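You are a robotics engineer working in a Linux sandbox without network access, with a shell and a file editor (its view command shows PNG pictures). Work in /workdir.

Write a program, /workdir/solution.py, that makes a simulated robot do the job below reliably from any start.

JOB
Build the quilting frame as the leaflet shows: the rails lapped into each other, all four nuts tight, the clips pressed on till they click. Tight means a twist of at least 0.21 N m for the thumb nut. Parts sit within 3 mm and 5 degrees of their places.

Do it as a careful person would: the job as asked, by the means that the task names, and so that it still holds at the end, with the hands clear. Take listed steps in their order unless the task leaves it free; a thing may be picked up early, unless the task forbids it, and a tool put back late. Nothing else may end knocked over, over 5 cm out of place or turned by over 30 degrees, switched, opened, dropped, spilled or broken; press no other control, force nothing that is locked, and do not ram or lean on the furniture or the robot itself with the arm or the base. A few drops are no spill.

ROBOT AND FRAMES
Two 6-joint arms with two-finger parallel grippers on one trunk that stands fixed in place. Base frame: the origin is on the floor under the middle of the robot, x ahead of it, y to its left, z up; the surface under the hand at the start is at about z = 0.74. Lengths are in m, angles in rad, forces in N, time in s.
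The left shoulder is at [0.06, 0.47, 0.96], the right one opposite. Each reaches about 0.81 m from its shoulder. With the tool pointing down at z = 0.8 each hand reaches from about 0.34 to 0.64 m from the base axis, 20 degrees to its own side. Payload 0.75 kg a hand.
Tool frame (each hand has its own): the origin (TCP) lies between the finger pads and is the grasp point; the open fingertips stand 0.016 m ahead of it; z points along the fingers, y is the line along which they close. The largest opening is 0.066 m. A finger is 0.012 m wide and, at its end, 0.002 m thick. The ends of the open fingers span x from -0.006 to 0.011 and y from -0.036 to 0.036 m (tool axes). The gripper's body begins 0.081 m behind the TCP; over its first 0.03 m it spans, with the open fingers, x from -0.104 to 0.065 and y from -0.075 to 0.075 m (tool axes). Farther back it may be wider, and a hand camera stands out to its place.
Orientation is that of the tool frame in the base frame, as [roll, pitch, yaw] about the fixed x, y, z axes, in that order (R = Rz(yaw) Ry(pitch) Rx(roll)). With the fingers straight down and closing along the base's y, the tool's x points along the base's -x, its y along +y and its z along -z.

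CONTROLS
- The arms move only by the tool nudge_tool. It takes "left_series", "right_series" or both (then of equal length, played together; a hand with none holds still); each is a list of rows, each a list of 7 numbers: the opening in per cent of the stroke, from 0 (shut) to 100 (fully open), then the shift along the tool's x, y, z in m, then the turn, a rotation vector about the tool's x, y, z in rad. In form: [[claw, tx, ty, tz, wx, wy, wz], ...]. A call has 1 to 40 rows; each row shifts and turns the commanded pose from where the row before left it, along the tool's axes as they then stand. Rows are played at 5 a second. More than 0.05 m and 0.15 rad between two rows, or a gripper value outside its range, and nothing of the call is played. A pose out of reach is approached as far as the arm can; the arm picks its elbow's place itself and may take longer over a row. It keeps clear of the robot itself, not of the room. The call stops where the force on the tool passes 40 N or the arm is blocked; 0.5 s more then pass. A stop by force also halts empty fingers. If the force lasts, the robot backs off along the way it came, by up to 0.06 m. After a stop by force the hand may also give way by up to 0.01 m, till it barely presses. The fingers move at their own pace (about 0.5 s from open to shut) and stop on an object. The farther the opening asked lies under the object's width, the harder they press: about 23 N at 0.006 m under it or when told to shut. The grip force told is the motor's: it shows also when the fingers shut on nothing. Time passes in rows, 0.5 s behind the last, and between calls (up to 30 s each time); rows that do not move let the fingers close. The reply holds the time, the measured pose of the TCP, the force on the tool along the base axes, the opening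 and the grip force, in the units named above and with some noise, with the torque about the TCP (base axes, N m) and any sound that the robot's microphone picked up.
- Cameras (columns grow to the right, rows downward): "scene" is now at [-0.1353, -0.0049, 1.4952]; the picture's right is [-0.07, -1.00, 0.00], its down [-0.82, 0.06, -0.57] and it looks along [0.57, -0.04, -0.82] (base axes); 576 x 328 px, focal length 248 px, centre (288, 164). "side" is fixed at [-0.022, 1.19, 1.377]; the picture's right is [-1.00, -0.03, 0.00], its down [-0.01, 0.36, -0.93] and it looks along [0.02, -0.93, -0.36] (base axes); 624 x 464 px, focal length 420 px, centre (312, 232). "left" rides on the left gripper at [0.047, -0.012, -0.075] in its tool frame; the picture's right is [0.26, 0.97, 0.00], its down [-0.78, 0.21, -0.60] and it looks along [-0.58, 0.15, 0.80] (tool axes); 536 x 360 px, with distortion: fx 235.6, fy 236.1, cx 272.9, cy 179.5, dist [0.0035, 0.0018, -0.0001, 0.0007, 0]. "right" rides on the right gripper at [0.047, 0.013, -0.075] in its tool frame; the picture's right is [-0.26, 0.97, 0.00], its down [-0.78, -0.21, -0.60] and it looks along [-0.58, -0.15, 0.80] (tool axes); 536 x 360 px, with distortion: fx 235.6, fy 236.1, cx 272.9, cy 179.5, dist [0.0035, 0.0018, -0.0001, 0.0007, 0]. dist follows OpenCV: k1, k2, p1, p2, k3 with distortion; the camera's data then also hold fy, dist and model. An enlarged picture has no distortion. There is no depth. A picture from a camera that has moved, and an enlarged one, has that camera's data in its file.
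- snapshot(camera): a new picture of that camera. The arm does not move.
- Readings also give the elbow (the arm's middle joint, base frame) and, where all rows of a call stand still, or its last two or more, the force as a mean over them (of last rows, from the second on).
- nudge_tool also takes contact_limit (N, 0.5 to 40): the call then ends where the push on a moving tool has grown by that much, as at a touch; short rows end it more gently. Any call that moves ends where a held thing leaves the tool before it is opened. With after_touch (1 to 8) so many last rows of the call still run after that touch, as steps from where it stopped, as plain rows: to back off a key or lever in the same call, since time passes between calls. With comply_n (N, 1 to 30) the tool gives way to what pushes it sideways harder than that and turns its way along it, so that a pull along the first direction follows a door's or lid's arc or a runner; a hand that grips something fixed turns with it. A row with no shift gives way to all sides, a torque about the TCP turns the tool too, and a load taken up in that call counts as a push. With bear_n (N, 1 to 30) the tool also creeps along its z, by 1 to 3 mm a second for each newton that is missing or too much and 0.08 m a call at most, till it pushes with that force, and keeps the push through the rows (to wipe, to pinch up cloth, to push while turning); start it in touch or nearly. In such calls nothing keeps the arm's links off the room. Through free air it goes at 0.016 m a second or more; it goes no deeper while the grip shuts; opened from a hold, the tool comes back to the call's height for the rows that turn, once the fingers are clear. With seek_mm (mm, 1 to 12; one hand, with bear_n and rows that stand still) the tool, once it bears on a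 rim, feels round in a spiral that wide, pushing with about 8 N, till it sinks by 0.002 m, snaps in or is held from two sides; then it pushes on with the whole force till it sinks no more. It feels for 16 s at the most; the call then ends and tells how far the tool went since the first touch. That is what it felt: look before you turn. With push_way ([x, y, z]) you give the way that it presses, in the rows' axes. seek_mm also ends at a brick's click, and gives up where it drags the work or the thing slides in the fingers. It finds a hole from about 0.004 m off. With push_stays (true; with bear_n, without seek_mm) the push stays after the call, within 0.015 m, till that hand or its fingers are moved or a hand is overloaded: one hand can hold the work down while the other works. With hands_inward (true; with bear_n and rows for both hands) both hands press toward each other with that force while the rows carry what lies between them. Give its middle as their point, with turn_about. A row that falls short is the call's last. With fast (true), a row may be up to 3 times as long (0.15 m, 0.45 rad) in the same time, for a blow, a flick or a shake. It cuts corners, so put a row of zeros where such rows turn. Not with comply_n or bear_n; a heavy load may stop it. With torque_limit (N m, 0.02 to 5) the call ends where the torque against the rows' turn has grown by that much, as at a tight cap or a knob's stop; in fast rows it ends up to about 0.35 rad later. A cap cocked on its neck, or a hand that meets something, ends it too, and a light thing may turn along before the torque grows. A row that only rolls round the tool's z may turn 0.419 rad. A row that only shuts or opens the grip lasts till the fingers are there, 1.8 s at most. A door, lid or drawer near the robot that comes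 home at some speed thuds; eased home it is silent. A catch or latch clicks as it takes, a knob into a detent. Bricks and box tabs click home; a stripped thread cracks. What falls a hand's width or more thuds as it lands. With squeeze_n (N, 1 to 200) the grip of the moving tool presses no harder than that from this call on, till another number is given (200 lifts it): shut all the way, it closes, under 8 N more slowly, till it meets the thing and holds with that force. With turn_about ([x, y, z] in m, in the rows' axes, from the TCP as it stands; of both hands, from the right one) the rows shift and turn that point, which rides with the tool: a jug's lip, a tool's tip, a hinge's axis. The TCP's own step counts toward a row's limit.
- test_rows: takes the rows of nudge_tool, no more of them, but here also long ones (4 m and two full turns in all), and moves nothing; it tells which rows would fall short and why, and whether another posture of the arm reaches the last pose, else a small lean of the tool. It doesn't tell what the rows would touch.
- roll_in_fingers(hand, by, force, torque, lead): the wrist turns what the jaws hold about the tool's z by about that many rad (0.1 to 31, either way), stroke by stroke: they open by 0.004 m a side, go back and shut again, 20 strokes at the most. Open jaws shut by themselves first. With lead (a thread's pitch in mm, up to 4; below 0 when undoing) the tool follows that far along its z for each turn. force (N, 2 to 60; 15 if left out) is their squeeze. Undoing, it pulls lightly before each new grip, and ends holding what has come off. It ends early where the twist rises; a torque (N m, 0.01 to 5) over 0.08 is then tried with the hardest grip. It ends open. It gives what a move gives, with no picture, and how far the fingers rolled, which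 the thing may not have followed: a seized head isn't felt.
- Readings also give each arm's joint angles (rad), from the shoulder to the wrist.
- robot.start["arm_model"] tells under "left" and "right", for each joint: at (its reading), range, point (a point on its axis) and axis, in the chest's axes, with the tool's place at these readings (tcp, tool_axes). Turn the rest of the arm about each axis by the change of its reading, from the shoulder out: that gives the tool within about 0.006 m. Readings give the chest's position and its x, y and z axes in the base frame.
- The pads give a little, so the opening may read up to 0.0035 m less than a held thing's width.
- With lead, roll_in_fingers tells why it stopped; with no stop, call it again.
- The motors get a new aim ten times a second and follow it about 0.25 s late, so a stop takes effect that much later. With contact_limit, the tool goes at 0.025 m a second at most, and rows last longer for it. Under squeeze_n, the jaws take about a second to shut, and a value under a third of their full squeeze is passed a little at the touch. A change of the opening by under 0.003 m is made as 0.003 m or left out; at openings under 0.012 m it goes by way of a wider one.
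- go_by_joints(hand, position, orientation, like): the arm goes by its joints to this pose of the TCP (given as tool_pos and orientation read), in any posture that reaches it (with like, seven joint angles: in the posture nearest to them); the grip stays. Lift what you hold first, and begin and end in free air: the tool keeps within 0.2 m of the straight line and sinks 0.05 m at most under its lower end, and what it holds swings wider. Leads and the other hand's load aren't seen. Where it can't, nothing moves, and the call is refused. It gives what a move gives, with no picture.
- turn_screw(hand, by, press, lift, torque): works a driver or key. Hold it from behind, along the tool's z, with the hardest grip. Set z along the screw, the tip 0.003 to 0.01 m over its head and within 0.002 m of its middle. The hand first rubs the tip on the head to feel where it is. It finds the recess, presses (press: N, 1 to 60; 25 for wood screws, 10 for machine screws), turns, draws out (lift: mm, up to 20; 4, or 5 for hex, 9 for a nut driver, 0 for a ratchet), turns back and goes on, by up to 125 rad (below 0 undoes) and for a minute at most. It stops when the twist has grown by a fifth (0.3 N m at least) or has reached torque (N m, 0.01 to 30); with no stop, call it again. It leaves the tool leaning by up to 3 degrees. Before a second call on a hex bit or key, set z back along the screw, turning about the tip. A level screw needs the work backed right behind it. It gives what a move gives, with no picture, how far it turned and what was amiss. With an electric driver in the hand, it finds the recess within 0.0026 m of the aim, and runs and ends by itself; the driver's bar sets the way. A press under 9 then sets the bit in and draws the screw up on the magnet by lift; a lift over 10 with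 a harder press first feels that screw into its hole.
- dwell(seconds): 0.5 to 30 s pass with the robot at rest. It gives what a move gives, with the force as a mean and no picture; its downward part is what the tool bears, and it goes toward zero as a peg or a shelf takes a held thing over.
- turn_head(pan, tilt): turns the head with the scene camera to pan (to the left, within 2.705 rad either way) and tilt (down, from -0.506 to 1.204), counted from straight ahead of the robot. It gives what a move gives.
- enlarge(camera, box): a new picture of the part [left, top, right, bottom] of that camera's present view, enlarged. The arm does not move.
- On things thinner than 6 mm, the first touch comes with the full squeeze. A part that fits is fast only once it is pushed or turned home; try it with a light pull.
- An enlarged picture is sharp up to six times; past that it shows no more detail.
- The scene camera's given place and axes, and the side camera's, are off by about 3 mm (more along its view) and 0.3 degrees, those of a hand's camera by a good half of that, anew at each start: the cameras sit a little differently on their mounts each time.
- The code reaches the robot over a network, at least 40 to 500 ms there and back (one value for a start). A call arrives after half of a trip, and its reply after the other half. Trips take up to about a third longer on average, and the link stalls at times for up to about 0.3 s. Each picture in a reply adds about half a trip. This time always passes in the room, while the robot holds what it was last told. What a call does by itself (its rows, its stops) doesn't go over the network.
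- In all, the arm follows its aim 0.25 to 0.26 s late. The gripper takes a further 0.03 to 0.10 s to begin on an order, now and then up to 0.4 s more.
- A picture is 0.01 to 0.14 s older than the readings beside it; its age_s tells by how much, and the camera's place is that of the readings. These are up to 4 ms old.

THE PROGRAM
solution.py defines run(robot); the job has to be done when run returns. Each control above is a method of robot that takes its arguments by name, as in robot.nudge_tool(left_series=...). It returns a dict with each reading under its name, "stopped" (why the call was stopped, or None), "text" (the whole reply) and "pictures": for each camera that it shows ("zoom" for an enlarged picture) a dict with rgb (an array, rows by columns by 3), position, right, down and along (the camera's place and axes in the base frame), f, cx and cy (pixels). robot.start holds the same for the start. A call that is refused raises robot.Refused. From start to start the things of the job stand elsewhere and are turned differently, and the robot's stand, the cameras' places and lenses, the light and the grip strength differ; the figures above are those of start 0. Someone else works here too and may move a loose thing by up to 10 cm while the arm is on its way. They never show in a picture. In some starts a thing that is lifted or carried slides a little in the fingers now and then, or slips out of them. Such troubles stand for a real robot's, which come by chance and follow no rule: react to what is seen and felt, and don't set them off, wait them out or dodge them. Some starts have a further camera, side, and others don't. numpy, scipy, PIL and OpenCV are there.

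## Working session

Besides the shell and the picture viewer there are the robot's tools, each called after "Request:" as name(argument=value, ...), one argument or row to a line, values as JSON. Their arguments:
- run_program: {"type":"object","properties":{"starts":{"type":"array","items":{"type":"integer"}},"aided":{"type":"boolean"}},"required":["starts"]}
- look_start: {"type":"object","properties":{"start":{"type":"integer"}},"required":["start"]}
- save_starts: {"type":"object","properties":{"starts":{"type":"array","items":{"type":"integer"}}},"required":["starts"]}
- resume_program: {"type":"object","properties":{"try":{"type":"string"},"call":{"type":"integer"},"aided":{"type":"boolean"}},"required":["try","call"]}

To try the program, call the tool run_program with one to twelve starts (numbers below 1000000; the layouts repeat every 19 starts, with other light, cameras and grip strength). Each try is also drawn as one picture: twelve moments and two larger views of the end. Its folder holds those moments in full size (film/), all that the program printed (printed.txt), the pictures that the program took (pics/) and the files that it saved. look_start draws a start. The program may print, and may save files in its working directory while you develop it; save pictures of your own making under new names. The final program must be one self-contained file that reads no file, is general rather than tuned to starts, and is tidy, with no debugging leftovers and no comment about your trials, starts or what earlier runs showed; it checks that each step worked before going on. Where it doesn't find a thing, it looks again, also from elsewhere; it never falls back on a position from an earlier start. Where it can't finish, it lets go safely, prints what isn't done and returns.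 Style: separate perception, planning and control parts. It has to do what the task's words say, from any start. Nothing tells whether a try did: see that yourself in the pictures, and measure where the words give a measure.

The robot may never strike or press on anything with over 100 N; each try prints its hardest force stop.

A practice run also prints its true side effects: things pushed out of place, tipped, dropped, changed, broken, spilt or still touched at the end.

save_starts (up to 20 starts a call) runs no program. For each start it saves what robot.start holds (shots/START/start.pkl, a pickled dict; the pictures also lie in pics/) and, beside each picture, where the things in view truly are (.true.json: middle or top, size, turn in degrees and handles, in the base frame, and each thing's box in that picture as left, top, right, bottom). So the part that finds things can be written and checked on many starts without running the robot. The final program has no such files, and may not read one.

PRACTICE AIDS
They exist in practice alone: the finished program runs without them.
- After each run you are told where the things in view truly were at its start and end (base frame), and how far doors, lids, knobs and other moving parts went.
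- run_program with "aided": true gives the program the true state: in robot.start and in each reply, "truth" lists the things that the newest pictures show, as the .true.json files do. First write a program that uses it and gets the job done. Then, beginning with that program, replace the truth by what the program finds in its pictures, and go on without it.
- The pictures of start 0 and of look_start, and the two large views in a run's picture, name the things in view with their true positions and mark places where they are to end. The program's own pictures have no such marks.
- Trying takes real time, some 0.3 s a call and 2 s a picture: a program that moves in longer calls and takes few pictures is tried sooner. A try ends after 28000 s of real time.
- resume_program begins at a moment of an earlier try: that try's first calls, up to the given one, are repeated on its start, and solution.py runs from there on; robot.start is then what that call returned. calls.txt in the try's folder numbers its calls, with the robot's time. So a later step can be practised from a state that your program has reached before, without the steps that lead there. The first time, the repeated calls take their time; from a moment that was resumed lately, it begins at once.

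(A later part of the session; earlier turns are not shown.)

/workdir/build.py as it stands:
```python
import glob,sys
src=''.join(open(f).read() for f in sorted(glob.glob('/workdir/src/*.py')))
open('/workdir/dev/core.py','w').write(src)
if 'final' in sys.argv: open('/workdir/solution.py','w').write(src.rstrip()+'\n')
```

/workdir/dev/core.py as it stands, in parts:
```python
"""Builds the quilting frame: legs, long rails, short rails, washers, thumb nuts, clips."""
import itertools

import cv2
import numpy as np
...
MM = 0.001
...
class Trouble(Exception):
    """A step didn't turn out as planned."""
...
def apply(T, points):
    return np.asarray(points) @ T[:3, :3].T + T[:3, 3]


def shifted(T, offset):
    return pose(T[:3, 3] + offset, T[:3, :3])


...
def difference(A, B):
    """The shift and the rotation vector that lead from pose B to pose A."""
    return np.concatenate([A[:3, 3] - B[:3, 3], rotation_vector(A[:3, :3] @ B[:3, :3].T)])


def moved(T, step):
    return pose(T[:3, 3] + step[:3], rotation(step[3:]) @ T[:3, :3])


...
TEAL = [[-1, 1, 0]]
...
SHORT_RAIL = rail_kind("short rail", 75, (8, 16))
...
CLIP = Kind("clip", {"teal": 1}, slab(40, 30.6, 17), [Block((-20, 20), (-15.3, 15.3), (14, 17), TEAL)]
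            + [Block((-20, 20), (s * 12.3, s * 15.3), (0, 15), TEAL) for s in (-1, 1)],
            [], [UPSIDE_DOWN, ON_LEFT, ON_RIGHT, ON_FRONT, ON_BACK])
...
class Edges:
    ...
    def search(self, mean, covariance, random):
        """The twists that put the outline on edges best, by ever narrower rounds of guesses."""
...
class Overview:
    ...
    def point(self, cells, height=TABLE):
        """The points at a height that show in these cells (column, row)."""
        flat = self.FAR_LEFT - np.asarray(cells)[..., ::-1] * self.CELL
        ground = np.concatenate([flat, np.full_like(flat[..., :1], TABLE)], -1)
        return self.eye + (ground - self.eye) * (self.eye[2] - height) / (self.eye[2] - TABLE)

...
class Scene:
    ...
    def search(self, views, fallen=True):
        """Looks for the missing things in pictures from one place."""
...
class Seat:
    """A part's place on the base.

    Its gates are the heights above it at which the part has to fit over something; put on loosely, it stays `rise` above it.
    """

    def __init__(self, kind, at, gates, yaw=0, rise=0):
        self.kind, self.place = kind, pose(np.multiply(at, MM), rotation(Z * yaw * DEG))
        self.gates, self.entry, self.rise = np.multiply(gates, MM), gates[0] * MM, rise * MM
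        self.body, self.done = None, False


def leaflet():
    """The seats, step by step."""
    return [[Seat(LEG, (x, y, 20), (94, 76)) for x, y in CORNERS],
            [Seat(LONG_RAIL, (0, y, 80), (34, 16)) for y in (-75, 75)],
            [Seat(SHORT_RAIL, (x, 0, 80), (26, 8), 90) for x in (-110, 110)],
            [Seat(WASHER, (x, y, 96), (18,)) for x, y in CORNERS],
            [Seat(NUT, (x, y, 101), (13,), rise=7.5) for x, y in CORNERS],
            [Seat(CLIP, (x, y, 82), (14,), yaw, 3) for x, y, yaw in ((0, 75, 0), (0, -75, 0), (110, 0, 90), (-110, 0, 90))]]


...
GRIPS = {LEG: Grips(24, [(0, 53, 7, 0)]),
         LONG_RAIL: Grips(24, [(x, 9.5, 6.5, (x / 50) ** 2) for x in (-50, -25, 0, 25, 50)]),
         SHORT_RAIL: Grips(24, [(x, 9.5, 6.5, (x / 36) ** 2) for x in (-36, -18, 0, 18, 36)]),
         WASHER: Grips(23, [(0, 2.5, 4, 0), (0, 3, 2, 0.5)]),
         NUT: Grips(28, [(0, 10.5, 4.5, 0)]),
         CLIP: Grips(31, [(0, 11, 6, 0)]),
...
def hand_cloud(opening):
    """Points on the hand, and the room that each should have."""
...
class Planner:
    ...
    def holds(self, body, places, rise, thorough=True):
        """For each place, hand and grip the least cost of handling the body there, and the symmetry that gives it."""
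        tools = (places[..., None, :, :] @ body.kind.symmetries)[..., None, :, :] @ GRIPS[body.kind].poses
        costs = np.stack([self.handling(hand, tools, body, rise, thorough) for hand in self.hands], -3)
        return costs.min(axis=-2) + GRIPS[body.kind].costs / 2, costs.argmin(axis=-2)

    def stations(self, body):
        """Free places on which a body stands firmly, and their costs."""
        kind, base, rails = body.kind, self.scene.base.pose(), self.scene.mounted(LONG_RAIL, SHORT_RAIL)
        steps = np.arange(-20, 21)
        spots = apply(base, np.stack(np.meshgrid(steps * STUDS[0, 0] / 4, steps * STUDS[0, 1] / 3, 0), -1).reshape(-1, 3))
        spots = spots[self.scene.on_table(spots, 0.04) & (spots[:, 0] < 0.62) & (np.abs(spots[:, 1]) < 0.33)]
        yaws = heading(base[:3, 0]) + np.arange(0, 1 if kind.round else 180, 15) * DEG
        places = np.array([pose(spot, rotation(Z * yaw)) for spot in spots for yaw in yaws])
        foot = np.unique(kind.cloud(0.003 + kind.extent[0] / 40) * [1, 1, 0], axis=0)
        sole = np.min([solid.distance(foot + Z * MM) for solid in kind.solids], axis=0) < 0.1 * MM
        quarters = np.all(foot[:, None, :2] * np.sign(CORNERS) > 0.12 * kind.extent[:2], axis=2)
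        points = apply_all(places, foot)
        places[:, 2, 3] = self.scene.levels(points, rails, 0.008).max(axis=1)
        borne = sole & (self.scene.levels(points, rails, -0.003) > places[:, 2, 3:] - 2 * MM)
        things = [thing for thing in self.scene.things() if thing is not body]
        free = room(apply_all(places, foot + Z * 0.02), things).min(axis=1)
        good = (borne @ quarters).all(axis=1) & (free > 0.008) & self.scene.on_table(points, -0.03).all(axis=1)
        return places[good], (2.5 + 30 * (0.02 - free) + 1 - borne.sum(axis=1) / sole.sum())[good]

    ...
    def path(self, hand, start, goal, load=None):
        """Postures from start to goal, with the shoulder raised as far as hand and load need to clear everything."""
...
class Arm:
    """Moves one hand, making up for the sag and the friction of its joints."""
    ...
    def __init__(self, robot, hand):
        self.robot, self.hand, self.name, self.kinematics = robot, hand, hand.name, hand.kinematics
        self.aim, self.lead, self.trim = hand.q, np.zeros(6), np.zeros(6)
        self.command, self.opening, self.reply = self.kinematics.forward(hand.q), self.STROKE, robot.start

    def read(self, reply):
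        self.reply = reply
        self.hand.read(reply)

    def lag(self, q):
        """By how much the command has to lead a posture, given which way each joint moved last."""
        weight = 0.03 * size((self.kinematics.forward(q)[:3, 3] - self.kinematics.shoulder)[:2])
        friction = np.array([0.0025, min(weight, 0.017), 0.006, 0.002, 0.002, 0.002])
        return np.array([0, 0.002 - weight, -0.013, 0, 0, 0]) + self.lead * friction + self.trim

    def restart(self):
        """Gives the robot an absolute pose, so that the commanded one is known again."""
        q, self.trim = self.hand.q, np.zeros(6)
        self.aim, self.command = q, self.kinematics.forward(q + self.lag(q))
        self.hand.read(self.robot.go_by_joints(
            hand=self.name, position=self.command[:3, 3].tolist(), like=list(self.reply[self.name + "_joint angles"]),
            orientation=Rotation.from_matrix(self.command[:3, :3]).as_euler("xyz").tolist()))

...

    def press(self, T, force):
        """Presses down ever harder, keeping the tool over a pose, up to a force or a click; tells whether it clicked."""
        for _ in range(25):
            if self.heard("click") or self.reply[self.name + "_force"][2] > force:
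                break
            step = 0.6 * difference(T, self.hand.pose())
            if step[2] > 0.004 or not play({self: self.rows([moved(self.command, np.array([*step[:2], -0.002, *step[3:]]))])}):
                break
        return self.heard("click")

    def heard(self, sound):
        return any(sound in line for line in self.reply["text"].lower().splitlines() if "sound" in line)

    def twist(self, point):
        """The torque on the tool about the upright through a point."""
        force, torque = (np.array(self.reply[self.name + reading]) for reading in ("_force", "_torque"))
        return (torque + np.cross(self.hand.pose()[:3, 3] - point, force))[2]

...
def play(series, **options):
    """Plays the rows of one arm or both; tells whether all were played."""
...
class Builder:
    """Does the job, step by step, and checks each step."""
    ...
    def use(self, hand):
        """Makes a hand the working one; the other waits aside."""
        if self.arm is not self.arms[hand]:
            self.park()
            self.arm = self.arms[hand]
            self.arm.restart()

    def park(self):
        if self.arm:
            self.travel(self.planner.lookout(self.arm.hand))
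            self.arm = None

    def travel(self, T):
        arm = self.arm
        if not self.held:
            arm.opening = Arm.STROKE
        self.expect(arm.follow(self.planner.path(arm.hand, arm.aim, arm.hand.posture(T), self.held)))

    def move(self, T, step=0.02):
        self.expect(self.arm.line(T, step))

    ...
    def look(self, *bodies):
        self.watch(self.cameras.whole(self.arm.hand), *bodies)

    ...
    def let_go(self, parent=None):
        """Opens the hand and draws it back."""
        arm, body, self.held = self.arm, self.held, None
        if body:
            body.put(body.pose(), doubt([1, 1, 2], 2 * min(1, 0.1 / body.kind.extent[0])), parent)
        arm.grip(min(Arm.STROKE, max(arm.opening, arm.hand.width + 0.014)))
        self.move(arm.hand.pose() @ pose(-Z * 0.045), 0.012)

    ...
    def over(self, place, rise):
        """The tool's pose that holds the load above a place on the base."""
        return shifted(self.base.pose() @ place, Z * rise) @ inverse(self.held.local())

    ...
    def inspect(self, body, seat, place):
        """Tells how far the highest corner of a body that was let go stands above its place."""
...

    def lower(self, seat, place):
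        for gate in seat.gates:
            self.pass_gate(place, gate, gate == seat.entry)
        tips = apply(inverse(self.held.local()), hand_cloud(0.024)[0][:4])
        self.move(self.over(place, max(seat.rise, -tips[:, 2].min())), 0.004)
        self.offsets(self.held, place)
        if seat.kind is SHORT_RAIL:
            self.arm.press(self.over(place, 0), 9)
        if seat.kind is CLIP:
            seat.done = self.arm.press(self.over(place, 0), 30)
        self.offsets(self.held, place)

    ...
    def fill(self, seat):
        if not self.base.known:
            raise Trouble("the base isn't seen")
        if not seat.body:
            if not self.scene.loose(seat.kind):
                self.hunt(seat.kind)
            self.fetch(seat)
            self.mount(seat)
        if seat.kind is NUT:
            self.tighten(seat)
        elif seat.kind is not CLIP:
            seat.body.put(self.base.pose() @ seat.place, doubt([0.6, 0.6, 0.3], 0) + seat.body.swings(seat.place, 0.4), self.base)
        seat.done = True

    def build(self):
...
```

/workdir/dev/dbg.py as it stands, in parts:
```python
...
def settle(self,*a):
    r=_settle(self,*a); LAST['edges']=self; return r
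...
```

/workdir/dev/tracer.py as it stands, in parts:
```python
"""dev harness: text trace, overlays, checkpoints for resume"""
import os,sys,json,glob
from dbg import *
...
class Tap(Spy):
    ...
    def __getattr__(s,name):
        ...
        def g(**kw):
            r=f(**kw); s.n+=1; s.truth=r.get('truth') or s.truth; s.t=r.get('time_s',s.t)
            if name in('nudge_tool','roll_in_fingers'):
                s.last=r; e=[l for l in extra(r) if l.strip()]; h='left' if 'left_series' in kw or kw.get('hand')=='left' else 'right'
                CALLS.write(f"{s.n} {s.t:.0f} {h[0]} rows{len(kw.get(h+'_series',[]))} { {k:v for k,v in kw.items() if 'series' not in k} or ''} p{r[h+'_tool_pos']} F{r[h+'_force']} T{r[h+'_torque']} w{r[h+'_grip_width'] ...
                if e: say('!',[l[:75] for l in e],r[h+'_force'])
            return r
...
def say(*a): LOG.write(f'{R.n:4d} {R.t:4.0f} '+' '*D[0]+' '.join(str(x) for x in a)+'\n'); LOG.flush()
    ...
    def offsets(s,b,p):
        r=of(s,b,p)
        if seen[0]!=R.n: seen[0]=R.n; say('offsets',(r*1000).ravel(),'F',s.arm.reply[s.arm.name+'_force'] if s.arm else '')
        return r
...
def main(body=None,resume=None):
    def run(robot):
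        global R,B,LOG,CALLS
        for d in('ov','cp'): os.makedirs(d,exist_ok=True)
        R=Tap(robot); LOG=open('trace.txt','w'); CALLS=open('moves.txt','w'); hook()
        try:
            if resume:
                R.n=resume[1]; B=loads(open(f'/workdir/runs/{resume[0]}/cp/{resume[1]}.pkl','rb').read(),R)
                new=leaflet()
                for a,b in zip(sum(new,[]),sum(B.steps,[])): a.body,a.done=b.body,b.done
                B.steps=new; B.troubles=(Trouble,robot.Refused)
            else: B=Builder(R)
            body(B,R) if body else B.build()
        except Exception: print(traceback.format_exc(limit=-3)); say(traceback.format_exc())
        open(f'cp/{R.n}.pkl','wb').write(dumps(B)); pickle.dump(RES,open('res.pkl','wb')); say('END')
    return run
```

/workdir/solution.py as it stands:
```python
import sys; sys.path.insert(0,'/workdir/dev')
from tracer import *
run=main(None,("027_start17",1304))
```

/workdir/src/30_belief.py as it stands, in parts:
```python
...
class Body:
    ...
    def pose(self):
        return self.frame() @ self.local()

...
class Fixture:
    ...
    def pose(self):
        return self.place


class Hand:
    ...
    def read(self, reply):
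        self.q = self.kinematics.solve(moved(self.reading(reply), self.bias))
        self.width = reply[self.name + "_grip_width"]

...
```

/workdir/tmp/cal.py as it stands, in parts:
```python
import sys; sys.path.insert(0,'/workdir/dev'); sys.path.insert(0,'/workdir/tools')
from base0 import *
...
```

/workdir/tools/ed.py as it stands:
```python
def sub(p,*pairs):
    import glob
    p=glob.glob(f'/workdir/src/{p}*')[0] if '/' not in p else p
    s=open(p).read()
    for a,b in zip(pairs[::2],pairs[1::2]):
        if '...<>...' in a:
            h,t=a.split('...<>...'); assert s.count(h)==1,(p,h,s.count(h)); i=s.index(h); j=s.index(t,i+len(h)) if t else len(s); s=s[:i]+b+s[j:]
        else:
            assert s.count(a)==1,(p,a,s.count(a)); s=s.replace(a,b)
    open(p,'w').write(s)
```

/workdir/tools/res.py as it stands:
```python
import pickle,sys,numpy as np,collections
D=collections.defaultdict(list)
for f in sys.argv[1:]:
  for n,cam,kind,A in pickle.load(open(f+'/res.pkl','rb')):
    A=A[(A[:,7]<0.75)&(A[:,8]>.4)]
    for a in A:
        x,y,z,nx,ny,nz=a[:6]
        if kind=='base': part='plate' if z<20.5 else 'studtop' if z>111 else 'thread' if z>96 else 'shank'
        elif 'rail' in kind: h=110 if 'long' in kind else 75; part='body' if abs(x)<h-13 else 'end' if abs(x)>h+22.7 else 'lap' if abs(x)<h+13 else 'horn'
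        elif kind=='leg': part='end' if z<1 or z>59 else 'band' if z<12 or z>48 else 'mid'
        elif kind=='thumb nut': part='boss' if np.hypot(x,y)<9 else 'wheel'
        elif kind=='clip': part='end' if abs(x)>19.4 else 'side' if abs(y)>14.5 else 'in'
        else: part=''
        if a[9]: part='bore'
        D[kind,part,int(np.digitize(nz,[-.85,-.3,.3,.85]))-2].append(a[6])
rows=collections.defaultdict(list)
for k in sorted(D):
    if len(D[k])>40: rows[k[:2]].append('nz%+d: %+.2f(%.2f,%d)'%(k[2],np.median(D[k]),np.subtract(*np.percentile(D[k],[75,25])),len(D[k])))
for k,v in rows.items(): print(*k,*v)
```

```bash
cd /workdir; cat > tmp/e.py <<'EOF'
import sys; sys.path.insert(0,'/workdir/tools')
from ed import sub
sub('60_',
'''self.STROKE, robot.start
''','''self.STROKE, robot.start
        self.clicked = False
''',
'''        self.hand.read(reply)

    def lag''','''        self.hand.read(reply)
        self.clicked |= bool(re.search("heard:.*(snap|click)", reply["text"]))

    def felt(self, reading):
        return np.array(self.reply[f"{self.name}_{reading}"])

    def lag''',
'    def press(self...<>...    def grip(',
'''    def press(self, T, force):
        """Presses straight down ever harder, keeping the tool over a pose, up to a force or a click; then lets up."""
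        idle = self.felt("force")
        for _ in range(30):
            step = 0.6 * difference(T, self.hand.pose())
            if self.clicked or self.felt("force")[2] > force or step[2] > 0.003:
                break
            step[:3] = *(step[:3] + 0.25 * MM * (self.felt("force") - idle))[:2], -0.0025
            if not play({self: self.rows([moved(self.command, step)])}):
                break
        self.restart()

    def twist(self, point):
        """The torque on the tool about the upright through a point."""
        return (self.felt("torque") + np.cross(self.hand.pose()[:3, 3] - point, self.felt("force")))[2]

''')
sub('00_','import itertools\n','import itertools\nimport re\n')
sub('70_',
'''    def lower(self, seat, place):
''','''    def lower(self, seat, place):
        self.arm.clicked = False
''',
'''        self.offsets(self.held, place)
        if seat.kind is SHORT_RAIL:...<>...    def pass_gate''',
'''        if seat.push:
            self.arm.press(self.over(place, 0), seat.push)
        seat.clicked |= self.arm.clicked

    def press_home(self, seat):
        """Presses a clip that sits loosely on its rail with the shut fingertips."""
        clip = seat.body
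        hand, hold = self.planner.best_hold(clip)
        self.use(hand)
        top = shifted(hold, Z * (CLIP.height - apply(hold, hand_cloud(0)[0])[:, 2].min()))
        self.travel(shifted(clip.pose() @ top, Z * 0.04))
        self.look(self.base, clip)
        self.arm.grip(0)
        self.move(shifted(clip.pose() @ top, Z * 0.004), 0.008)
        self.arm.settle(shifted(clip.pose() @ top, Z * 0.003), self.PADS, MM, 4)
        self.arm.clicked = False
        self.arm.press(shifted(clip.pose() @ top, -Z * seat.rise), seat.push + 4)
        seat.clicked = self.arm.clicked
        self.move(shifted(hand.pose(), Z * 0.03), 0.008)
        self.arm.grip(Arm.STROKE)
        if self.inspect(clip, seat, seat.place) > MM and not seat.clicked:
            self.planner.failures.append(clip.pose() @ hold)
            raise Trouble("the clip doesn't click on")

''',
'''        elif seat.kind is not CLIP:
''','''        else:
            if seat.kind is CLIP and not seat.clicked:
                self.press_home(seat)
''',
'''        self.park()


def run(robot):
    Builder(robot).build()''','''        self.park()

    def give_up(self, reason):
        for action in (self.recover, lambda: self.held and self.let_go(), self.park):
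            with contextlib.suppress(*self.troubles):
                action()
        left = collections.Counter(seat.kind.name for step in self.steps for seat in step if not seat.done)
        print(f"Stopped: {reason}. Not done: " + ", ".join(f"{count} x {name}" for name, count in left.items()))


def run(robot):
    builder = Builder(robot)
    try:
        builder.build()
        print("The frame is built.")
    except builder.troubles as trouble:
        builder.give_up(trouble)''')
sub('00_','import itertools\n','import collections\nimport contextlib\nimport itertools\n')
sub('50_',
'''it stays `rise` above it.
    """''','''it stays `rise` above it.
    It is pressed on with up to `push` newtons.
    """''',
'gates, yaw=0, rise=0):','gates, yaw=0, rise=0, push=0):',
'self.body, self.done = None, False','self.push, self.body, self.clicked, self.done = push, None, False, False',
'(26, 8), 90)','(26, 8), 90, push=9)','(14,), yaw, 3)','(14,), yaw, 3, 30)',
'''    def stations(self''','''    def best_hold(self, body):
        """The hand and the tool's pose, in a body's axes, with which it is best reached where it is."""
        costs, symmetries = self.holds(body, body.pose(), 0.05)
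        hand, grip = best = np.unravel_index(np.argmin(costs), costs.shape)
        if costs[best] == np.inf:
            raise Trouble(f"the {body.kind.name} is out of reach")
        return self.hands[hand], body.kind.symmetries[symmetries[best]] @ GRIPS[body.kind].poses[grip]

    def stations(self''')
sub('/workdir/dev/tracer.py',"if l.strip()]","if l.strip() and 'so far' not in l]",
"            body(B,R) if body else B.build()\n","            try: body(B,R) if body else (B.build(),print('BUILT'),say('BUILT'))\n            except B.troubles as t: say('GIVE UP',t); B.give_up(t)\n",
"say('END')","say('END cpu',int(time.process_time()),'rss',resource.getrusage(0).ru_maxrss//1000)","import os,sys,json,glob","import os,sys,json,glob,resource")
EOF
python3 tmp/e.py && python3 build.py && printf "import sys; sys.path.insert(0,'/workdir/dev')\nfrom tracer import *\nrun=main()\n" > solution.py; python3 tools/res.py runs/028_start17 | grep -A14 "^clip" | head -40; free -m
```

```text
clip end nz-1: -0.14(0.40,143) nz+0: -0.00(0.26,1325) nz+1: -0.09(0.17,304) nz+2: -0.03(0.14,56)
clip side nz-2: -0.11(0.12,79) nz-1: -0.12(0.42,174) nz+0: +0.03(0.30,1229) nz+1: -0.30(0.44,220) nz+2: -0.25(0.12,73)
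leg band nz+0: +0.07(0.21,74)
leg end nz-1: -0.11(0.38,43)
leg mid nz+0: -0.00(0.29,175)
long rail body nz-2: -0.22(0.24,302) nz-1: +0.00(0.07,53) nz+0: +0.06(0.21,457) nz+2: -0.21(0.12,243)
short rail body nz-1: -0.02(0.17,109) nz+0: -0.06(0.44,134) nz+1: +0.01(0.12,80)
short rail end nz+0: +0.15(0.49,43)
short rail lap nz+0: -0.03(0.48,50)
thumb nut bore nz-1: -0.14(0.41,98) nz+0: -0.07(0.26,92) nz+1: -0.03(0.12,128) nz+2: +0.16(0.33,71)
thumb nut boss nz-1: +0.07(0.51,65)
thumb nut wheel nz-2: -0.03(0.48,57) nz-1: +0.07(0.24,223) nz+0: +0.13(0.42,329) nz+1: +0.04(0.24,227) nz+2: -0.03(0.29,156)
washer  nz-2: +0.11(0.23,72) nz-1: +0.18(0.42,153) nz+0: +0.19(0.86,124)
               total        used        free      shared  buff/cache   available
Mem:            3984         310        3743          13         109        3674
Swap:              0           0           0
```

```bash
cd /workdir; python3 - <<'EOF'
import sys; sys.path.insert(0,'/workdir/tools')
from ed import sub
sub('20_','(14, 17), TEAL)]','(14, 17), TEAL, 1.2)]')
EOF
python3 build.py
```

```text
(no output)
```

Request:
run_program(
  starts=[0,1,2,4,10,16],
  aided=true,
)

```text
start 0: the program ran to its end; ended at 1244 s after 1066 calls; force stops 0; side effects: none; picture: runs/029_start0/film.png
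truly, at the start (base frame, m): frame base middle [0.5, -0.099, 0.797], turned -17.0 degrees; long rail middle [0.536, 0.098, 0.757], turned 4.0 degrees; short rail middle [0.528, 0.206, 0.757], turned 4.0 degrees; long rail middle [0.532, 0.152, 0.757], turned 4.0 degrees; short rail middle [0.524, 0.26, 0.757], turned 4.0 degrees; turned leg middle [0.594, -0.307, 0.778], turned 92.0 degrees; turned leg middle [0.6, -0.36, 0.778], turned 92.0 degrees; washer middle [0.462, -0.373, 0.757], turned -90.0 degrees; turned leg middle [0.628, -0.423, 0.778], turned 119.0 degrees; washer middle [0.462, -0.427, 0.757], turned -90.0 degrees; turned leg middle [0.587, -0.504, 0.778], turned 117.0 degrees; washer middle [0.462, -0.481, 0.757], turned -90.0 degrees; thumb nut middle [0.517, -0.318, 0.756], turned -76.0 degrees; quilt clip middle [0.369, -0.292, 0.756], turned 112.0 degrees; thumb nut middle [0.537, -0.373, 0.756], turned -90.0 degrees; quilt clip middle [0.387, -0.373, 0.756], turned 0.0 degrees
truly, at the end (base frame, m): frame base middle [0.412, -0.103, 0.797], turned -7.0 degrees; long rail middle [0.404, -0.178, 0.829], turned -7.0 degrees; short rail middle [0.433, -0.499, 0.761], turned -78.0 degrees; long rail middle [0.422, -0.028, 0.829], turned -7.0 degrees; short rail middle [0.372, -0.513, 0.757], turned -109.0 degrees; turned leg middle [0.294, -0.164, 0.79], turned 130.0 degrees; turned leg middle [0.312, -0.016, 0.79], turned 131.0 degrees; turned leg middle [0.531, -0.042, 0.79], turned 112.0 degrees; turned leg middle [0.513, -0.191, 0.79], turned 147.0 degrees; thumb nut middle [0.517, -0.318, 0.756], turned -76.0 degrees; quilt clip middle [0.369, -0.292, 0.756], turned 112.0 degrees; thumb nut middle [0.537, -0.373, 0.756], turned -90.0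 degrees; quilt clip middle [0.387, -0.373, 0.756], turned 0.0 degrees; thumb nut middle [0.537, -0.427, 0.756], turned -90.0 degrees; quilt clip middle [0.362, -0.419, 0.756], turned -6.0 degrees; thumb nut middle [0.537, -0.481, 0.756], turned -90.0 degrees
Stopped: the short rail isn't seen where it should be. Not done: 2 x short rail, 4 x washer, 4 x thumb nut, 4 x clip

start 1: the program ran to its end; ended at 388 s after 210 calls; force stops 0; side effects: none; picture: runs/029_start1/film.png
truly, at the start (base frame, m): frame base middle [0.429, -0.015, 0.797], turned 2.0 degrees; long rail middle [0.42, 0.212, 0.757], turned -1.0 degrees; short rail middle [0.378, 0.32, 0.757], turned 0.0 degrees; long rail middle [0.378, 0.266, 0.757], turned 0.0 degrees; short rail middle [0.318, 0.405, 0.757], turned 162.0 degrees; turned leg middle [0.513, -0.219, 0.778], turned -90.0 degrees; washer middle [0.363, -0.219, 0.757], turned -90.0 degrees; turned leg middle [0.513, -0.273, 0.778], turned -90.0 degrees; washer middle [0.363, -0.273, 0.757], turned -90.0 degrees; turned leg middle [0.513, -0.327, 0.778], turned -90.0 degrees; washer middle [0.363, -0.327, 0.757], turned -90.0 degrees; turned leg middle [0.512, -0.406, 0.778], turned -120.0 degrees; washer middle [0.363, -0.381, 0.757], turned -90.0 degrees; thumb nut middle [0.438, -0.219, 0.756], turned -90.0 degrees; quilt clip middle [0.308, -0.199, 0.756], turned -143.0 degrees; thumb nut middle [0.438, -0.273, 0.756], turned -90.0 degrees
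truly, at the end (base frame, m): frame base middle [0.348, -0.029, 0.797], turned -1.0 degrees; long rail middle [0.42, 0.212, 0.757], turned -1.0 degrees; short rail middle [0.378, 0.32, 0.757], turned 0.0 degrees; long rail middle [0.378, 0.266, 0.757], turned 0.0 degrees; short rail middle [0.318, 0.405, 0.757], turned 162.0 degrees; turned leg middle [0.46, 0.044, 0.79], turned -21.0 degrees; washer middle [0.363, -0.219, 0.757], turned -90.0 degrees; turned leg middle [0.236, -0.101, 0.79], turned -42.0 degrees; washer middle [0.363, -0.273, 0.757], turned -90.0 degrees; turned leg middle [0.24, 0.048, 0.79], turned -42.0 degrees; washer middle [0.363, -0.327, 0.757], turned -90.0 degrees; turned leg middle [0.456, -0.106, 0.79], turned -88.0 degrees; washer middle [0.363, -0.381, 0.757], turned -90.0 degrees; thumb nut middle [0.438, -0.219, 0.756], turned -90.0 degrees; quilt clip middle [0.308, -0.199, 0.756], turned -143.0 degrees; thumb nut middle [0.438, -0.273, 0.756], turned -90.0 degrees
Traceback (most recent call last):
  File "/workdir/dev/core.py", line 717, in search
    _, gains, ways = np.linalg.svd(effect, full_matrices=False)
                     ~~~~~~~~~~~~~^^^^^^^^^^^^^^^^^^^^^^^^^^^^^
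numpy.linalg.LinAlgError: SVD did not converge

start 2: the program ran to its end; ended at 3033 s after 1651 calls; force stops 0; side effects: none; picture: runs/029_start2/film.png
truly, at the start (base frame, m): frame base middle [0.476, -0.001, 0.797], turned -159.0 degrees; long rail middle [0.447, 0.205, 0.757], turned -1.0 degrees; short rail middle [0.449, 0.313, 0.757], turned -1.0 degrees; long rail middle [0.409, 0.255, 0.757], turned -180.0 degrees; short rail middle [0.449, 0.367, 0.757], turned -1.0 degrees; turned leg middle [0.593, -0.219, 0.778], turned 131.0 degrees; washer middle [0.412, -0.219, 0.757], turned -90.0 degrees; turned leg middle [0.562, -0.273, 0.778], turned -90.0 degrees; washer middle [0.412, -0.273, 0.757], turned -90.0 degrees; turned leg middle [0.562, -0.327, 0.778], turned -90.0 degrees; washer middle [0.412, -0.327, 0.757], turned -90.0 degrees; turned leg middle [0.592, -0.386, 0.778], turned -59.0 degrees; washer middle [0.412, -0.381, 0.757], turned -90.0 degrees; thumb nut middle [0.487, -0.219, 0.756], turned -90.0 degrees; quilt clip middle [0.337, -0.219, 0.756], turned 0.0 degrees; thumb nut middle [0.515, -0.265, 0.756], turned -104.0 degrees
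truly, at the end (base frame, m): frame base middle [0.359, -0.057, 0.797], turned -170.0 degrees; long rail middle [0.371, -0.131, 0.829], turned -170.0 degrees; short rail middle [0.467, -0.038, 0.829], turned -80.0 degrees; long rail middle [0.345, 0.017, 0.829], turned -170.0 degrees; short rail middle [0.25, -0.076, 0.829], turned -80.0 degrees; turned leg middle [0.454, 0.036, 0.79], turned 108.0 degrees; washer middle [0.454, 0.036, 0.838], turned -130.0 degrees; turned leg middle [0.48, -0.112, 0.79], turned -72.0 degrees; washer middle [0.48, -0.111, 0.838], turned -120.0 degrees; turned leg middle [0.237, -0.003, 0.79], turned -42.0 degrees; washer middle [0.237, -0.002, 0.838], turned -42.0 degrees; turned leg middle [0.264, -0.15, 0.79], turned -8.0 degrees; washer middle [0.263, -0.149, 0.838], turned -40.0 degrees; thumb nut middle [0.48, -0.111, 0.849], turned -87.0 degrees; quilt clip middle [0.371, -0.131, 0.831], turned 10.0 degrees; thumb nut middle [0.454, 0.036, 0.849], turned -153.0 degrees
BUILT

start 4: the program ran to its end; ended at 3005 s after 1701 calls; force stops 0; side effects: none; picture: runs/029_start4/film.png
truly, at the start (base frame, m): frame base middle [0.543, 0.01, 0.797], turned -171.0 degrees; long rail middle [0.555, 0.206, 0.757], turned -12.0 degrees; short rail middle [0.578, 0.312, 0.757], turned -12.0 degrees; long rail middle [0.566, 0.259, 0.757], turned -12.0 degrees; short rail middle [0.589, 0.365, 0.757], turned -12.0 degrees; turned leg middle [0.648, -0.227, 0.778], turned 30.0 degrees; washer middle [0.512, -0.219, 0.757], turned -90.0 degrees; turned leg middle [0.662, -0.273, 0.778], turned -90.0 degrees; washer middle [0.512, -0.273, 0.757], turned -90.0 degrees; turned leg middle [0.632, -0.328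, 0.778], turned -44.0 degrees; washer middle [0.512, -0.327, 0.757], turned -90.0 degrees; turned leg middle [0.625, -0.385, 0.778], turned 98.0 degrees; washer middle [0.512, -0.381, 0.757], turned -90.0 degrees; thumb nut middle [0.594, -0.205, 0.756], turned -163.0 degrees; quilt clip middle [0.437, -0.219, 0.756], turned 0.0 degrees; thumb nut middle [0.587, -0.273, 0.756], turned -90.0 degrees
truly, at the end (base frame, m): frame base middle [0.461, -0.076, 0.797], turned -179.0 degrees; long rail middle [0.459, -0.001, 0.829], turned 1.0 degrees; short rail middle [0.351, -0.077, 0.829], turned -89.0 degrees; long rail middle [0.462, -0.15, 0.829], turned -179.0 degrees; short rail middle [0.57, -0.074, 0.829], turned -89.0 degrees; turned leg middle [0.352, -0.153, 0.79], turned 111.0 degrees; washer middle [0.569, 0.001, 0.838], turned -130.0 degrees; turned leg middle [0.57, 0.001, 0.79], turned -111.0 degrees; washer middle [0.571, -0.149, 0.838], turned -125.0 degrees; turned leg middle [0.572, -0.149, 0.79], turned -37.0 degrees; washer middle [0.35, -0.003, 0.838], turned -48.0 degrees; turned leg middle [0.349, -0.003, 0.79], turned 141.0 degrees; washer middle [0.352, -0.152, 0.838], turned -50.0 degrees; thumb nut middle [0.57, 0.001, 0.849], turned 140.0 degrees; quilt clip middle [0.438, -0.22, 0.756], turned 0.0 degrees; thumb nut middle [0.572, -0.149, 0.849], turned -86.0 degrees
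Stopped: the thumb nut isn't seen where it should be. Not done: 2 x thumb nut, 4 x clip

start 10: the program ran to its end; ended at 2533 s after 1600 calls; force stops 0; side effects: none; picture: runs/029_start10/film.png
truly, at the start (base frame, m): frame base middle [0.55, -0.004, 0.797], turned -103.0 degrees; long rail middle [0.596, 0.22, 0.757], turned 3.0 degrees; short rail middle [0.591, 0.328, 0.757], turned 3.0 degrees; long rail middle [0.593, 0.274, 0.757], turned 3.0 degrees; short rail middle [0.588, 0.382, 0.757], turned 3.0 degrees; turned leg middle [0.662, -0.219, 0.778], turned -90.0 degrees; washer middle [0.512, -0.219, 0.757], turned -90.0 degrees; turned leg middle [0.685, -0.275, 0.778], turned -115.0 degrees; washer middle [0.512, -0.273, 0.757], turned -90.0 degrees; turned leg middle [0.689, -0.337, 0.778], turned -70.0 degrees; washer middle [0.512, -0.327, 0.757], turned -90.0 degrees; turned leg middle [0.676, -0.407, 0.778], turned -132.0 degrees; washer middle [0.512, -0.381, 0.757], turned -90.0 degrees; thumb nut middle [0.587, -0.219, 0.756], turned -90.0 degrees; quilt clip middle [0.451, -0.22, 0.756], turned -133.0 degrees; thumb nut middle [0.587, -0.273, 0.756], turned -90.0 degrees
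truly, at the end (base frame, m): frame base middle [0.426, -0.026, 0.797], turned -90.0 degrees; long rail middle [0.501, -0.027, 0.829], turned -90.0 degrees; short rail middle [0.426, 0.083, 0.829], turned 0.0 degrees; long rail middle [0.351, -0.027, 0.829], turned -90.0 degrees; short rail middle [0.426, -0.136, 0.829], turned -180.0 degrees; turned leg middle [0.501, 0.083, 0.79], turned -15.0 degrees; washer middle [0.351, 0.083, 0.838], turned -119.0 degrees; turned leg middle [0.501, -0.136, 0.79], turned -147.0 degrees; washer middle [0.351, -0.136, 0.838], turned -62.0 degrees; turned leg middle [0.351, 0.083, 0.79], turned -24.0 degrees; washer middle [0.531, 0.121, 0.742], turned 29.0 degrees; turned leg middle [0.351, -0.136, 0.79], turned -66.0 degrees; washer middle [0.501, -0.136, 0.838], turned -60.0 degrees; thumb nut middle [0.351, 0.084, 0.849], turned -100.0 degrees; quilt clip middle [0.351, -0.027, 0.831], turned -90.0 degrees; thumb nut middle [0.351, -0.136, 0.849], turned -68.0 degrees
BUILT

start 16: the program ran to its end; ended at 376 s after 246 calls; force stops 0; side effects: none; picture: runs/029_start16/film.png
truly, at the start (base frame, m): frame base middle [0.491, 0.046, 0.797], turned 17.0 degrees; long rail middle [0.538, 0.234, 0.757], turned -3.0 degrees; short rail middle [0.542, 0.342, 0.757], turned -3.0 degrees; long rail middle [0.54, 0.288, 0.757], turned -3.0 degrees; short rail middle [0.477, 0.404, 0.757], turned 173.0 degrees; turned leg middle [0.591, -0.149, 0.778], turned -7.0 degrees; washer middle [0.462, -0.169, 0.757], turned -90.0 degrees; turned leg middle [0.612, -0.223, 0.778], turned -90.0 degrees; washer middle [0.462, -0.223, 0.757], turned -90.0 degrees; turned leg middle [0.636, -0.299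, 0.778], turned -81.0 degrees; washer middle [0.462, -0.277, 0.757], turned -90.0 degrees; turned leg middle [0.591, -0.334, 0.778], turned -105.0 degrees; washer middle [0.462, -0.331, 0.757], turned -90.0 degrees; thumb nut middle [0.542, -0.157, 0.756], turned -170.0 degrees; quilt clip middle [0.365, -0.165, 0.756], turned 146.0 degrees; thumb nut middle [0.537, -0.223, 0.756], turned -90.0 degrees
truly, at the end (base frame, m): frame base middle [0.398, -0.017, 0.797], turned 6.0 degrees; long rail middle [0.538, 0.234, 0.757], turned -3.0 degrees; short rail middle [0.542, 0.342, 0.757], turned -3.0 degrees; long rail middle [0.54, 0.288, 0.757], turned -3.0 degrees; short rail middle [0.477, 0.404, 0.757], turned 173.0 degrees; turned leg middle [0.58, -0.095, 0.751], turned 3.0 degrees; washer middle [0.462, -0.169, 0.757], turned -90.0 degrees; turned leg middle [0.5, 0.069, 0.79], turned 8.0 degrees; washer middle [0.462, -0.223, 0.757], turned -90.0 degrees; turned leg middle [0.515, -0.08, 0.79], turned -65.0 degrees; washer middle [0.462, -0.277, 0.757], turned -90.0 degrees; turned leg middle [0.281, 0.046, 0.79], turned -47.0 degrees; thumb nut middle [0.542, -0.157, 0.756], turned -170.0 degrees; quilt clip middle [0.365, -0.165, 0.756], turned 146.0 degrees; thumb nut middle [0.537, -0.223, 0.756], turned -90.0 degrees; quilt clip middle [0.387, -0.223, 0.756], turned 0.0 degrees
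Stopped: no leg can be brought to its place. Not done: 1 x leg, 2 x long rail, 2 x short rail, 4 x washer, 4 x thumb nut, 4 x clip
```

```bash
cd /workdir; for d in runs/029*; do echo $d; grep -E "TROUBLE|END|!|GIVE" $d/trace.txt | grep -v "torque\|twist" | cut -c1-110 | head -30; done
```

```text
runs/029_start0
 415  613   TROUBLE the short rail isn't seen at its place
 571  781  TROUBLE the short rail doesn't go on
 713  914  TROUBLE the short rail doesn't go on
 855 1046  TROUBLE the short rail doesn't go on
1015 1190  TROUBLE the short rail isn't seen where it should be
1027 1208  TROUBLE the short rail isn't seen where it should be
1039 1218  TROUBLE the short rail isn't seen where it should be
1051 1228  TROUBLE the short rail isn't seen where it should be
1051 1228 GIVE UP the short rail isn't seen where it should be
1063 1239  TROUBLE the short rail isn't seen where it should be
1064 1240 ! ['heard: thud, thud, thud'] [-2.2, 1.4, -1.0]
1066 1244 END cpu 74 rss 390
runs/029_start1
 210  387 END cpu 21 rss 376
runs/029_start10
 439  648  TROUBLE the short rail doesn't go on
 558  772  TROUBLE the short rail doesn't go on
 657  905  ! ['heard: thud'] [-1.5, -0.3, 0.6]
 787 1058  ! ['the right tool went since the first touch: [-0.0014, -0.0029, -0.0069]', 'stopped in row 2 (rig
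1081 1664  ! ['left hand out of reach, approached as far as the arm can: row 1 (row 1: the'] [1.5, -1.2, 0.2]
1471 2372   ! ['heard: snap'] [-4.4, 4.6, 22.2]
1514 2430   ! ['heard: snap'] [1.3, -0.8, 20.4]
1560 2480   ! ['heard: snap'] [-2.8, -3.6, 21.9]
1592 2518   ! ['heard: snap'] [-1.9, -2.7, 18.2]
1600 2533 END cpu 77 rss 395
runs/029_start16
 119  256  ! ['stopped in row 5 (right hand): the held thing left the tool; the commanded '] [0.2, 0.7, -1.1]
 120  256  TROUBLE the leg has left the fingers
 240  360 GIVE UP no leg can be brought to its place
 246  360 END cpu 31 rss 385
runs/029_start2
 184  365  ! ['the right tool went since the first touch: [0.0006, 0.0035, -0.0078]', 'stopped in row 2 (right
1131 2060  TROUBLE the nut doesn't get tight
1190 2151  ! ['stopped in row 7 (right hand): the held thing left the tool; the commanded '] [0.3, -0.4, -2.7]
1191 2152  TROUBLE the thumb nut has left the fingers
1518 2846   ! ['heard: snap'] [-1.4, -2.2, 16.7]
1561 2907   ! ['heard: snap'] [-2.5, -4.5, 19.9]
1601 2963   ! ['heard: snap'] [-1.4, -3.0, 18.4]
1643 3017   ! ['heard: snap'] [-4.4, -3.6, 18.3]
1651 3033 END cpu 77 rss 425
runs/029_start4
 409  742  TROUBLE the short rail doesn't go on
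 510  870  TROUBLE the short rail doesn't go on
 625 1016  TROUBLE the short rail doesn't go on
1596 2786  ! ['stopped in row 17 (right hand): the held thing left the tool; the commanded'] [-1.5, 1.5, 1.1]
1600 2793  TROUBLE the base isn't seen where it should be
1614 2823   TROUBLE the thumb nut isn't seen where it should be
1627 2851   TROUBLE the thumb nut isn't seen where it should be
1640 2878   TROUBLE the thumb nut isn't seen where it should be
1653 2906   TROUBLE the thumb nut isn't seen where it should be
1666 2934   TROUBLE the thumb nut isn't seen where it should be
1679 2961   TROUBLE the thumb nut isn't seen where it should be
1692 2989   TROUBLE the thumb nut isn't seen where it should be
1692 2989 GIVE UP the thumb nut isn't seen where it should be
1701 3001 END cpu 89 rss 370
```

```bash
cd /workdir; awk '$1>=330 && $1<=412' runs/029_start4/trace.txt | grep -v settle | cut -c1-170 | head -75
```

```text
 330  649   look ba8 lo9 sh9 sh6 le5 le9 | short rail3 [ 0.5 -1.5 -0.   1.3 -0.7  0.2] s-0.34
 332  651   look ba8 lo9 sh8 sh5 le6 le9 | short rail3 [ 0.   0.  -0.   0.2 -0.5  0. ] s-0.18
 334  653   look ba7 lo8 sh8 sh6 le6 le9 | short rail3 [ 0.   0.  -0.   0.1 -0.3  0. ] s-0.25
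 339  661  look ba8 lo9 sh9 sh7 le6 le9 | short rail3 [-0.3  0.2 -1.2 -0.6  0.1  0.3] s-0.12
 339  661 pick: in hand [ 0.8  0.2 -0.7 -0.6  0.   0.3]
 339  661 mount short rail@[110.   0.] 
 341  666  look ba8 lo9 sh8 le3 | short rail3 [-0.3 -0.1  0.5 -0.2 -0.1  0.3] s-0.16 | base0 [ 0. -0. -0. -0. -0.  0.] s-0.17
 342  666  look ba6 sh9 le5
 342  666  offsets [-1.7  1.9 46.1 -1.4  1.9 46.5] F [-3.0, -1.3, 0.5]
 344  669  look ba8 lo8 sh9 le8 | short rail3 [-0.1 -0.  -0.2 -0.  -0.1  0. ] s-0.11
 346  669  fit scene ba9 lo9 lo8 sh9 le9 le9 th9 th9 wa9 [-0.1 -0.  -0.2 -0.  -0.1  0.1]
 346  669  fit left ba9 lo9 lo9 sh9 le8 le8 cl9 cl9 th9 th9 wa9 wa9 wa8 [ 0.1 -0.1  0.3 -0.1  0.2  0.2]
 349  675  offsets [-0.4 -1.  23.9 -0.7 -1.  23.5] F [0.7, 0.7, 0.7]
 350  678  offsets [ 0.7 -0.1 12.5 -0.2 -0.1 13.8] F [-2.2, -3.1, 8.3]
 352  679  look ba8 lo9 sh8 le1 | short rail3 [ 0.1  0.   0.8  0.   3.  -0.1] s-0.02
 354  679  fit scene ba9 lo9 lo9 sh9 le9 le9 th9 th9 wa9 [ 0.  -0.  -0.2  0.  -0.  -0. ]
 354  679  fit left ba9 lo9 lo9 sh9 le8 le8 cl9 cl9 th9 th9 wa9 wa8 wa6 [ 0.2 -0.  -0.1  0.1  0.2 -0. ]
 359  687  offsets [-0.3 -0.5  7.   0.2 -0.5  7.2] F [-4.0, -1.3, 4.8]
 361  689  look ba8 lo9 lo9 sh9 le0 | short rail3 [ 0.2  0.   1.1  0.1  2.1 -0.1] s0.03
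 363  689  fit scene ba9 lo9 lo9 sh8 le9 le8 th9 th9 wa9 [ 0.1 -0.  -0.2  0.  -0.  -0. ]
 363  689  fit left ba9 lo9 lo9 sh8 le8 le9 cl9 cl9 th9 th9 wa9 wa8 wa6 [ 0.  0. -0.  0.  0. -0.]
 370  700  offsets [ 0.1 -0.4  7.2  0.5 -0.4  8.3] F [-5.0, -2.8, 4.6]
 372  702  look ba7 lo9 lo9 sh9 le0 | short rail3 [ 0.2  0.   0.3  0.1  1.2 -0.1] s0.05
 374  702  fit scene ba9 lo9 lo8 sh8 le8 le9 th9 th9 wa9 [ 0.  -0.  -0.2  0.  -0.  -0. ]
 374  702  fit left ba8 lo9 lo8 sh8 le7 le9 cl9 cl9 th7 th9 wa9 wa8 wa6 [ 0. -0.  0. -0.  0.  0.]
 377  707  offsets [ 0.9 -0.4  8.3  1.2 -0.4  9.7] F [-1.8, -1.3, 4.1]
 379  709  look ba8 lo9 lo9 sh9 le5 | short rail3 [ 0.   0.   0.2  0.1  0.2 -0.1] s0.07
 381  709  fit scene ba9 lo9 lo9 sh9 le9 le9 th9 th9 wa9 [-0.1 -0.  -0.2  0.  -0.1  0. ]
 381  709  fit left ba8 lo9 lo8 sh9 le8 le9 cl9 cl9 th8 th9 wa9 wa8 wa7 [-0.  -0.  -0.1 -0.  -0.   0. ]
 388  720  offsets [ 0.9 -0.1  8.4  0.9 -0.1  8.8] F [-2.8, -2.7, 2.9]
 390  721  look ba8 lo9 lo9 sh9 le4 | short rail3 [ 0.1  0.   0.1  0.1  0.2 -0.1] s-0.10
 392  721  fit scene ba9 lo9 lo8 sh9 le8 le9 th9 th9 wa9 [ 0.1 -0.  -0.   0.   0.  -0. ]
 392  721  fit left ba8 lo9 lo9 sh9 le7 le9 cl9 cl9 th9 wa9 wa8 wa7 [ 0. -0. -0.  0. -0. -0.]
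 395  727  offsets [ 0.2 -0.   8.1  1.   0.   9.8] F [-2.2, -1.7, 5.6]
 397  729  look ba8 lo9 lo9 sh9 le5 | short rail3 [-0.1  0.   0.1  0.   0.1 -0.1] s-0.01
 399  729  fit scene ba9 lo9 lo8 sh9 le9 le8 th9 th9 wa9 [ 0.2  0.  -0.2  0.   0.  -0. ]
 399  729  fit left ba8 lo9 lo8 sh9 le8 le9 cl9 cl9 th9 wa9 wa8 wa6 [ 0.  0. -0.  0.  0. -0.]
 401  734  offsets [ 1.2 -0.5  8.6  1.1 -0.5  9.5] F [-4.2, -2.0, 3.3]
 403  735  look ba7 lo9 lo9 sh9 le1 | short rail3 [-0.2 -0.   0.1  0.   0.1 -0.1] s-0.07
 405  735  fit scene ba9 lo9 lo9 sh8 le8 le9 th9 th9 wa9 [ 0.1 -0.  -0.2  0.  -0.  -0. ]
 405  735  fit left ba8 lo9 lo8 sh9 le7 le9 cl9 cl9 th9 wa9 wa8 wa6 [ 0. -0.  0.  0.  0. -0.]
 409  742  offsets [ 0.2 -0.6  8.6  0.7 -0.5  9. ] F [-5.7, -3.1, 3.8]
 409  742  TROUBLE the short rail doesn't go on
 409  742 recover 
 412  747  survey 
```

```bash
cd /workdir; ls runs/029_start4/pics | sed -n '1,3p'; ls runs/029_start4/pics | grep -E "^(36|38|40)" ; cat tools/mont.py
```

```text
000_left.json
000_left.png
000_right.json
360_left.json
360_left.png
365_left.json
365_left.png
380_right.json
380_right.png
382_right.json
382_right.png
383_zoom.json
383_zoom.png
385_right.json
385_right.png
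386_zoom.json
386_zoom.png
387_zoom.json
387_zoom.png
402_right.json
402_right.png
403_zoom.json
403_zoom.png
404_zoom.json
404_zoom.png
import sys
from PIL import Image, ImageDraw
# usage: mont.py out cols scale files...
out=sys.argv[1]; cols=int(sys.argv[2]); sc=float(sys.argv[3]); fs=sys.argv[4:]
ims=[Image.open(f).convert('RGB') for f in fs]
ims=[i.resize((int(i.width*sc),int(i.height*sc)),Image.LANCZOS) for i in ims]
w=max(i.width for i in ims); h=max(i.height for i in ims)
rows=(len(ims)+cols-1)//cols
M=Image.new('RGB',(w*cols,h*rows))
d=ImageDraw.Draw(M)
for k,i in enumerate(ims):
    M.paste(i,((k%cols)*w,(k//cols)*h))
    p=fs[k].split('/')
    d.text(((k%cols)*w+2,(k//cols)*h+2),(p[-3]+'/' if len(p)>2 else '')+p[-1],fill=(255,255,0))
M.save(out)
```

```bash
cd /workdir; rm -f tmp/a.png; d=runs/029_start4/ov; python3 tools/mont.py tmp/a.png 2 1.4 $d/0344.jpg $d/0346.jpg $d/0390.jpg $d/0392.jpg
```

```text
(no output)
```

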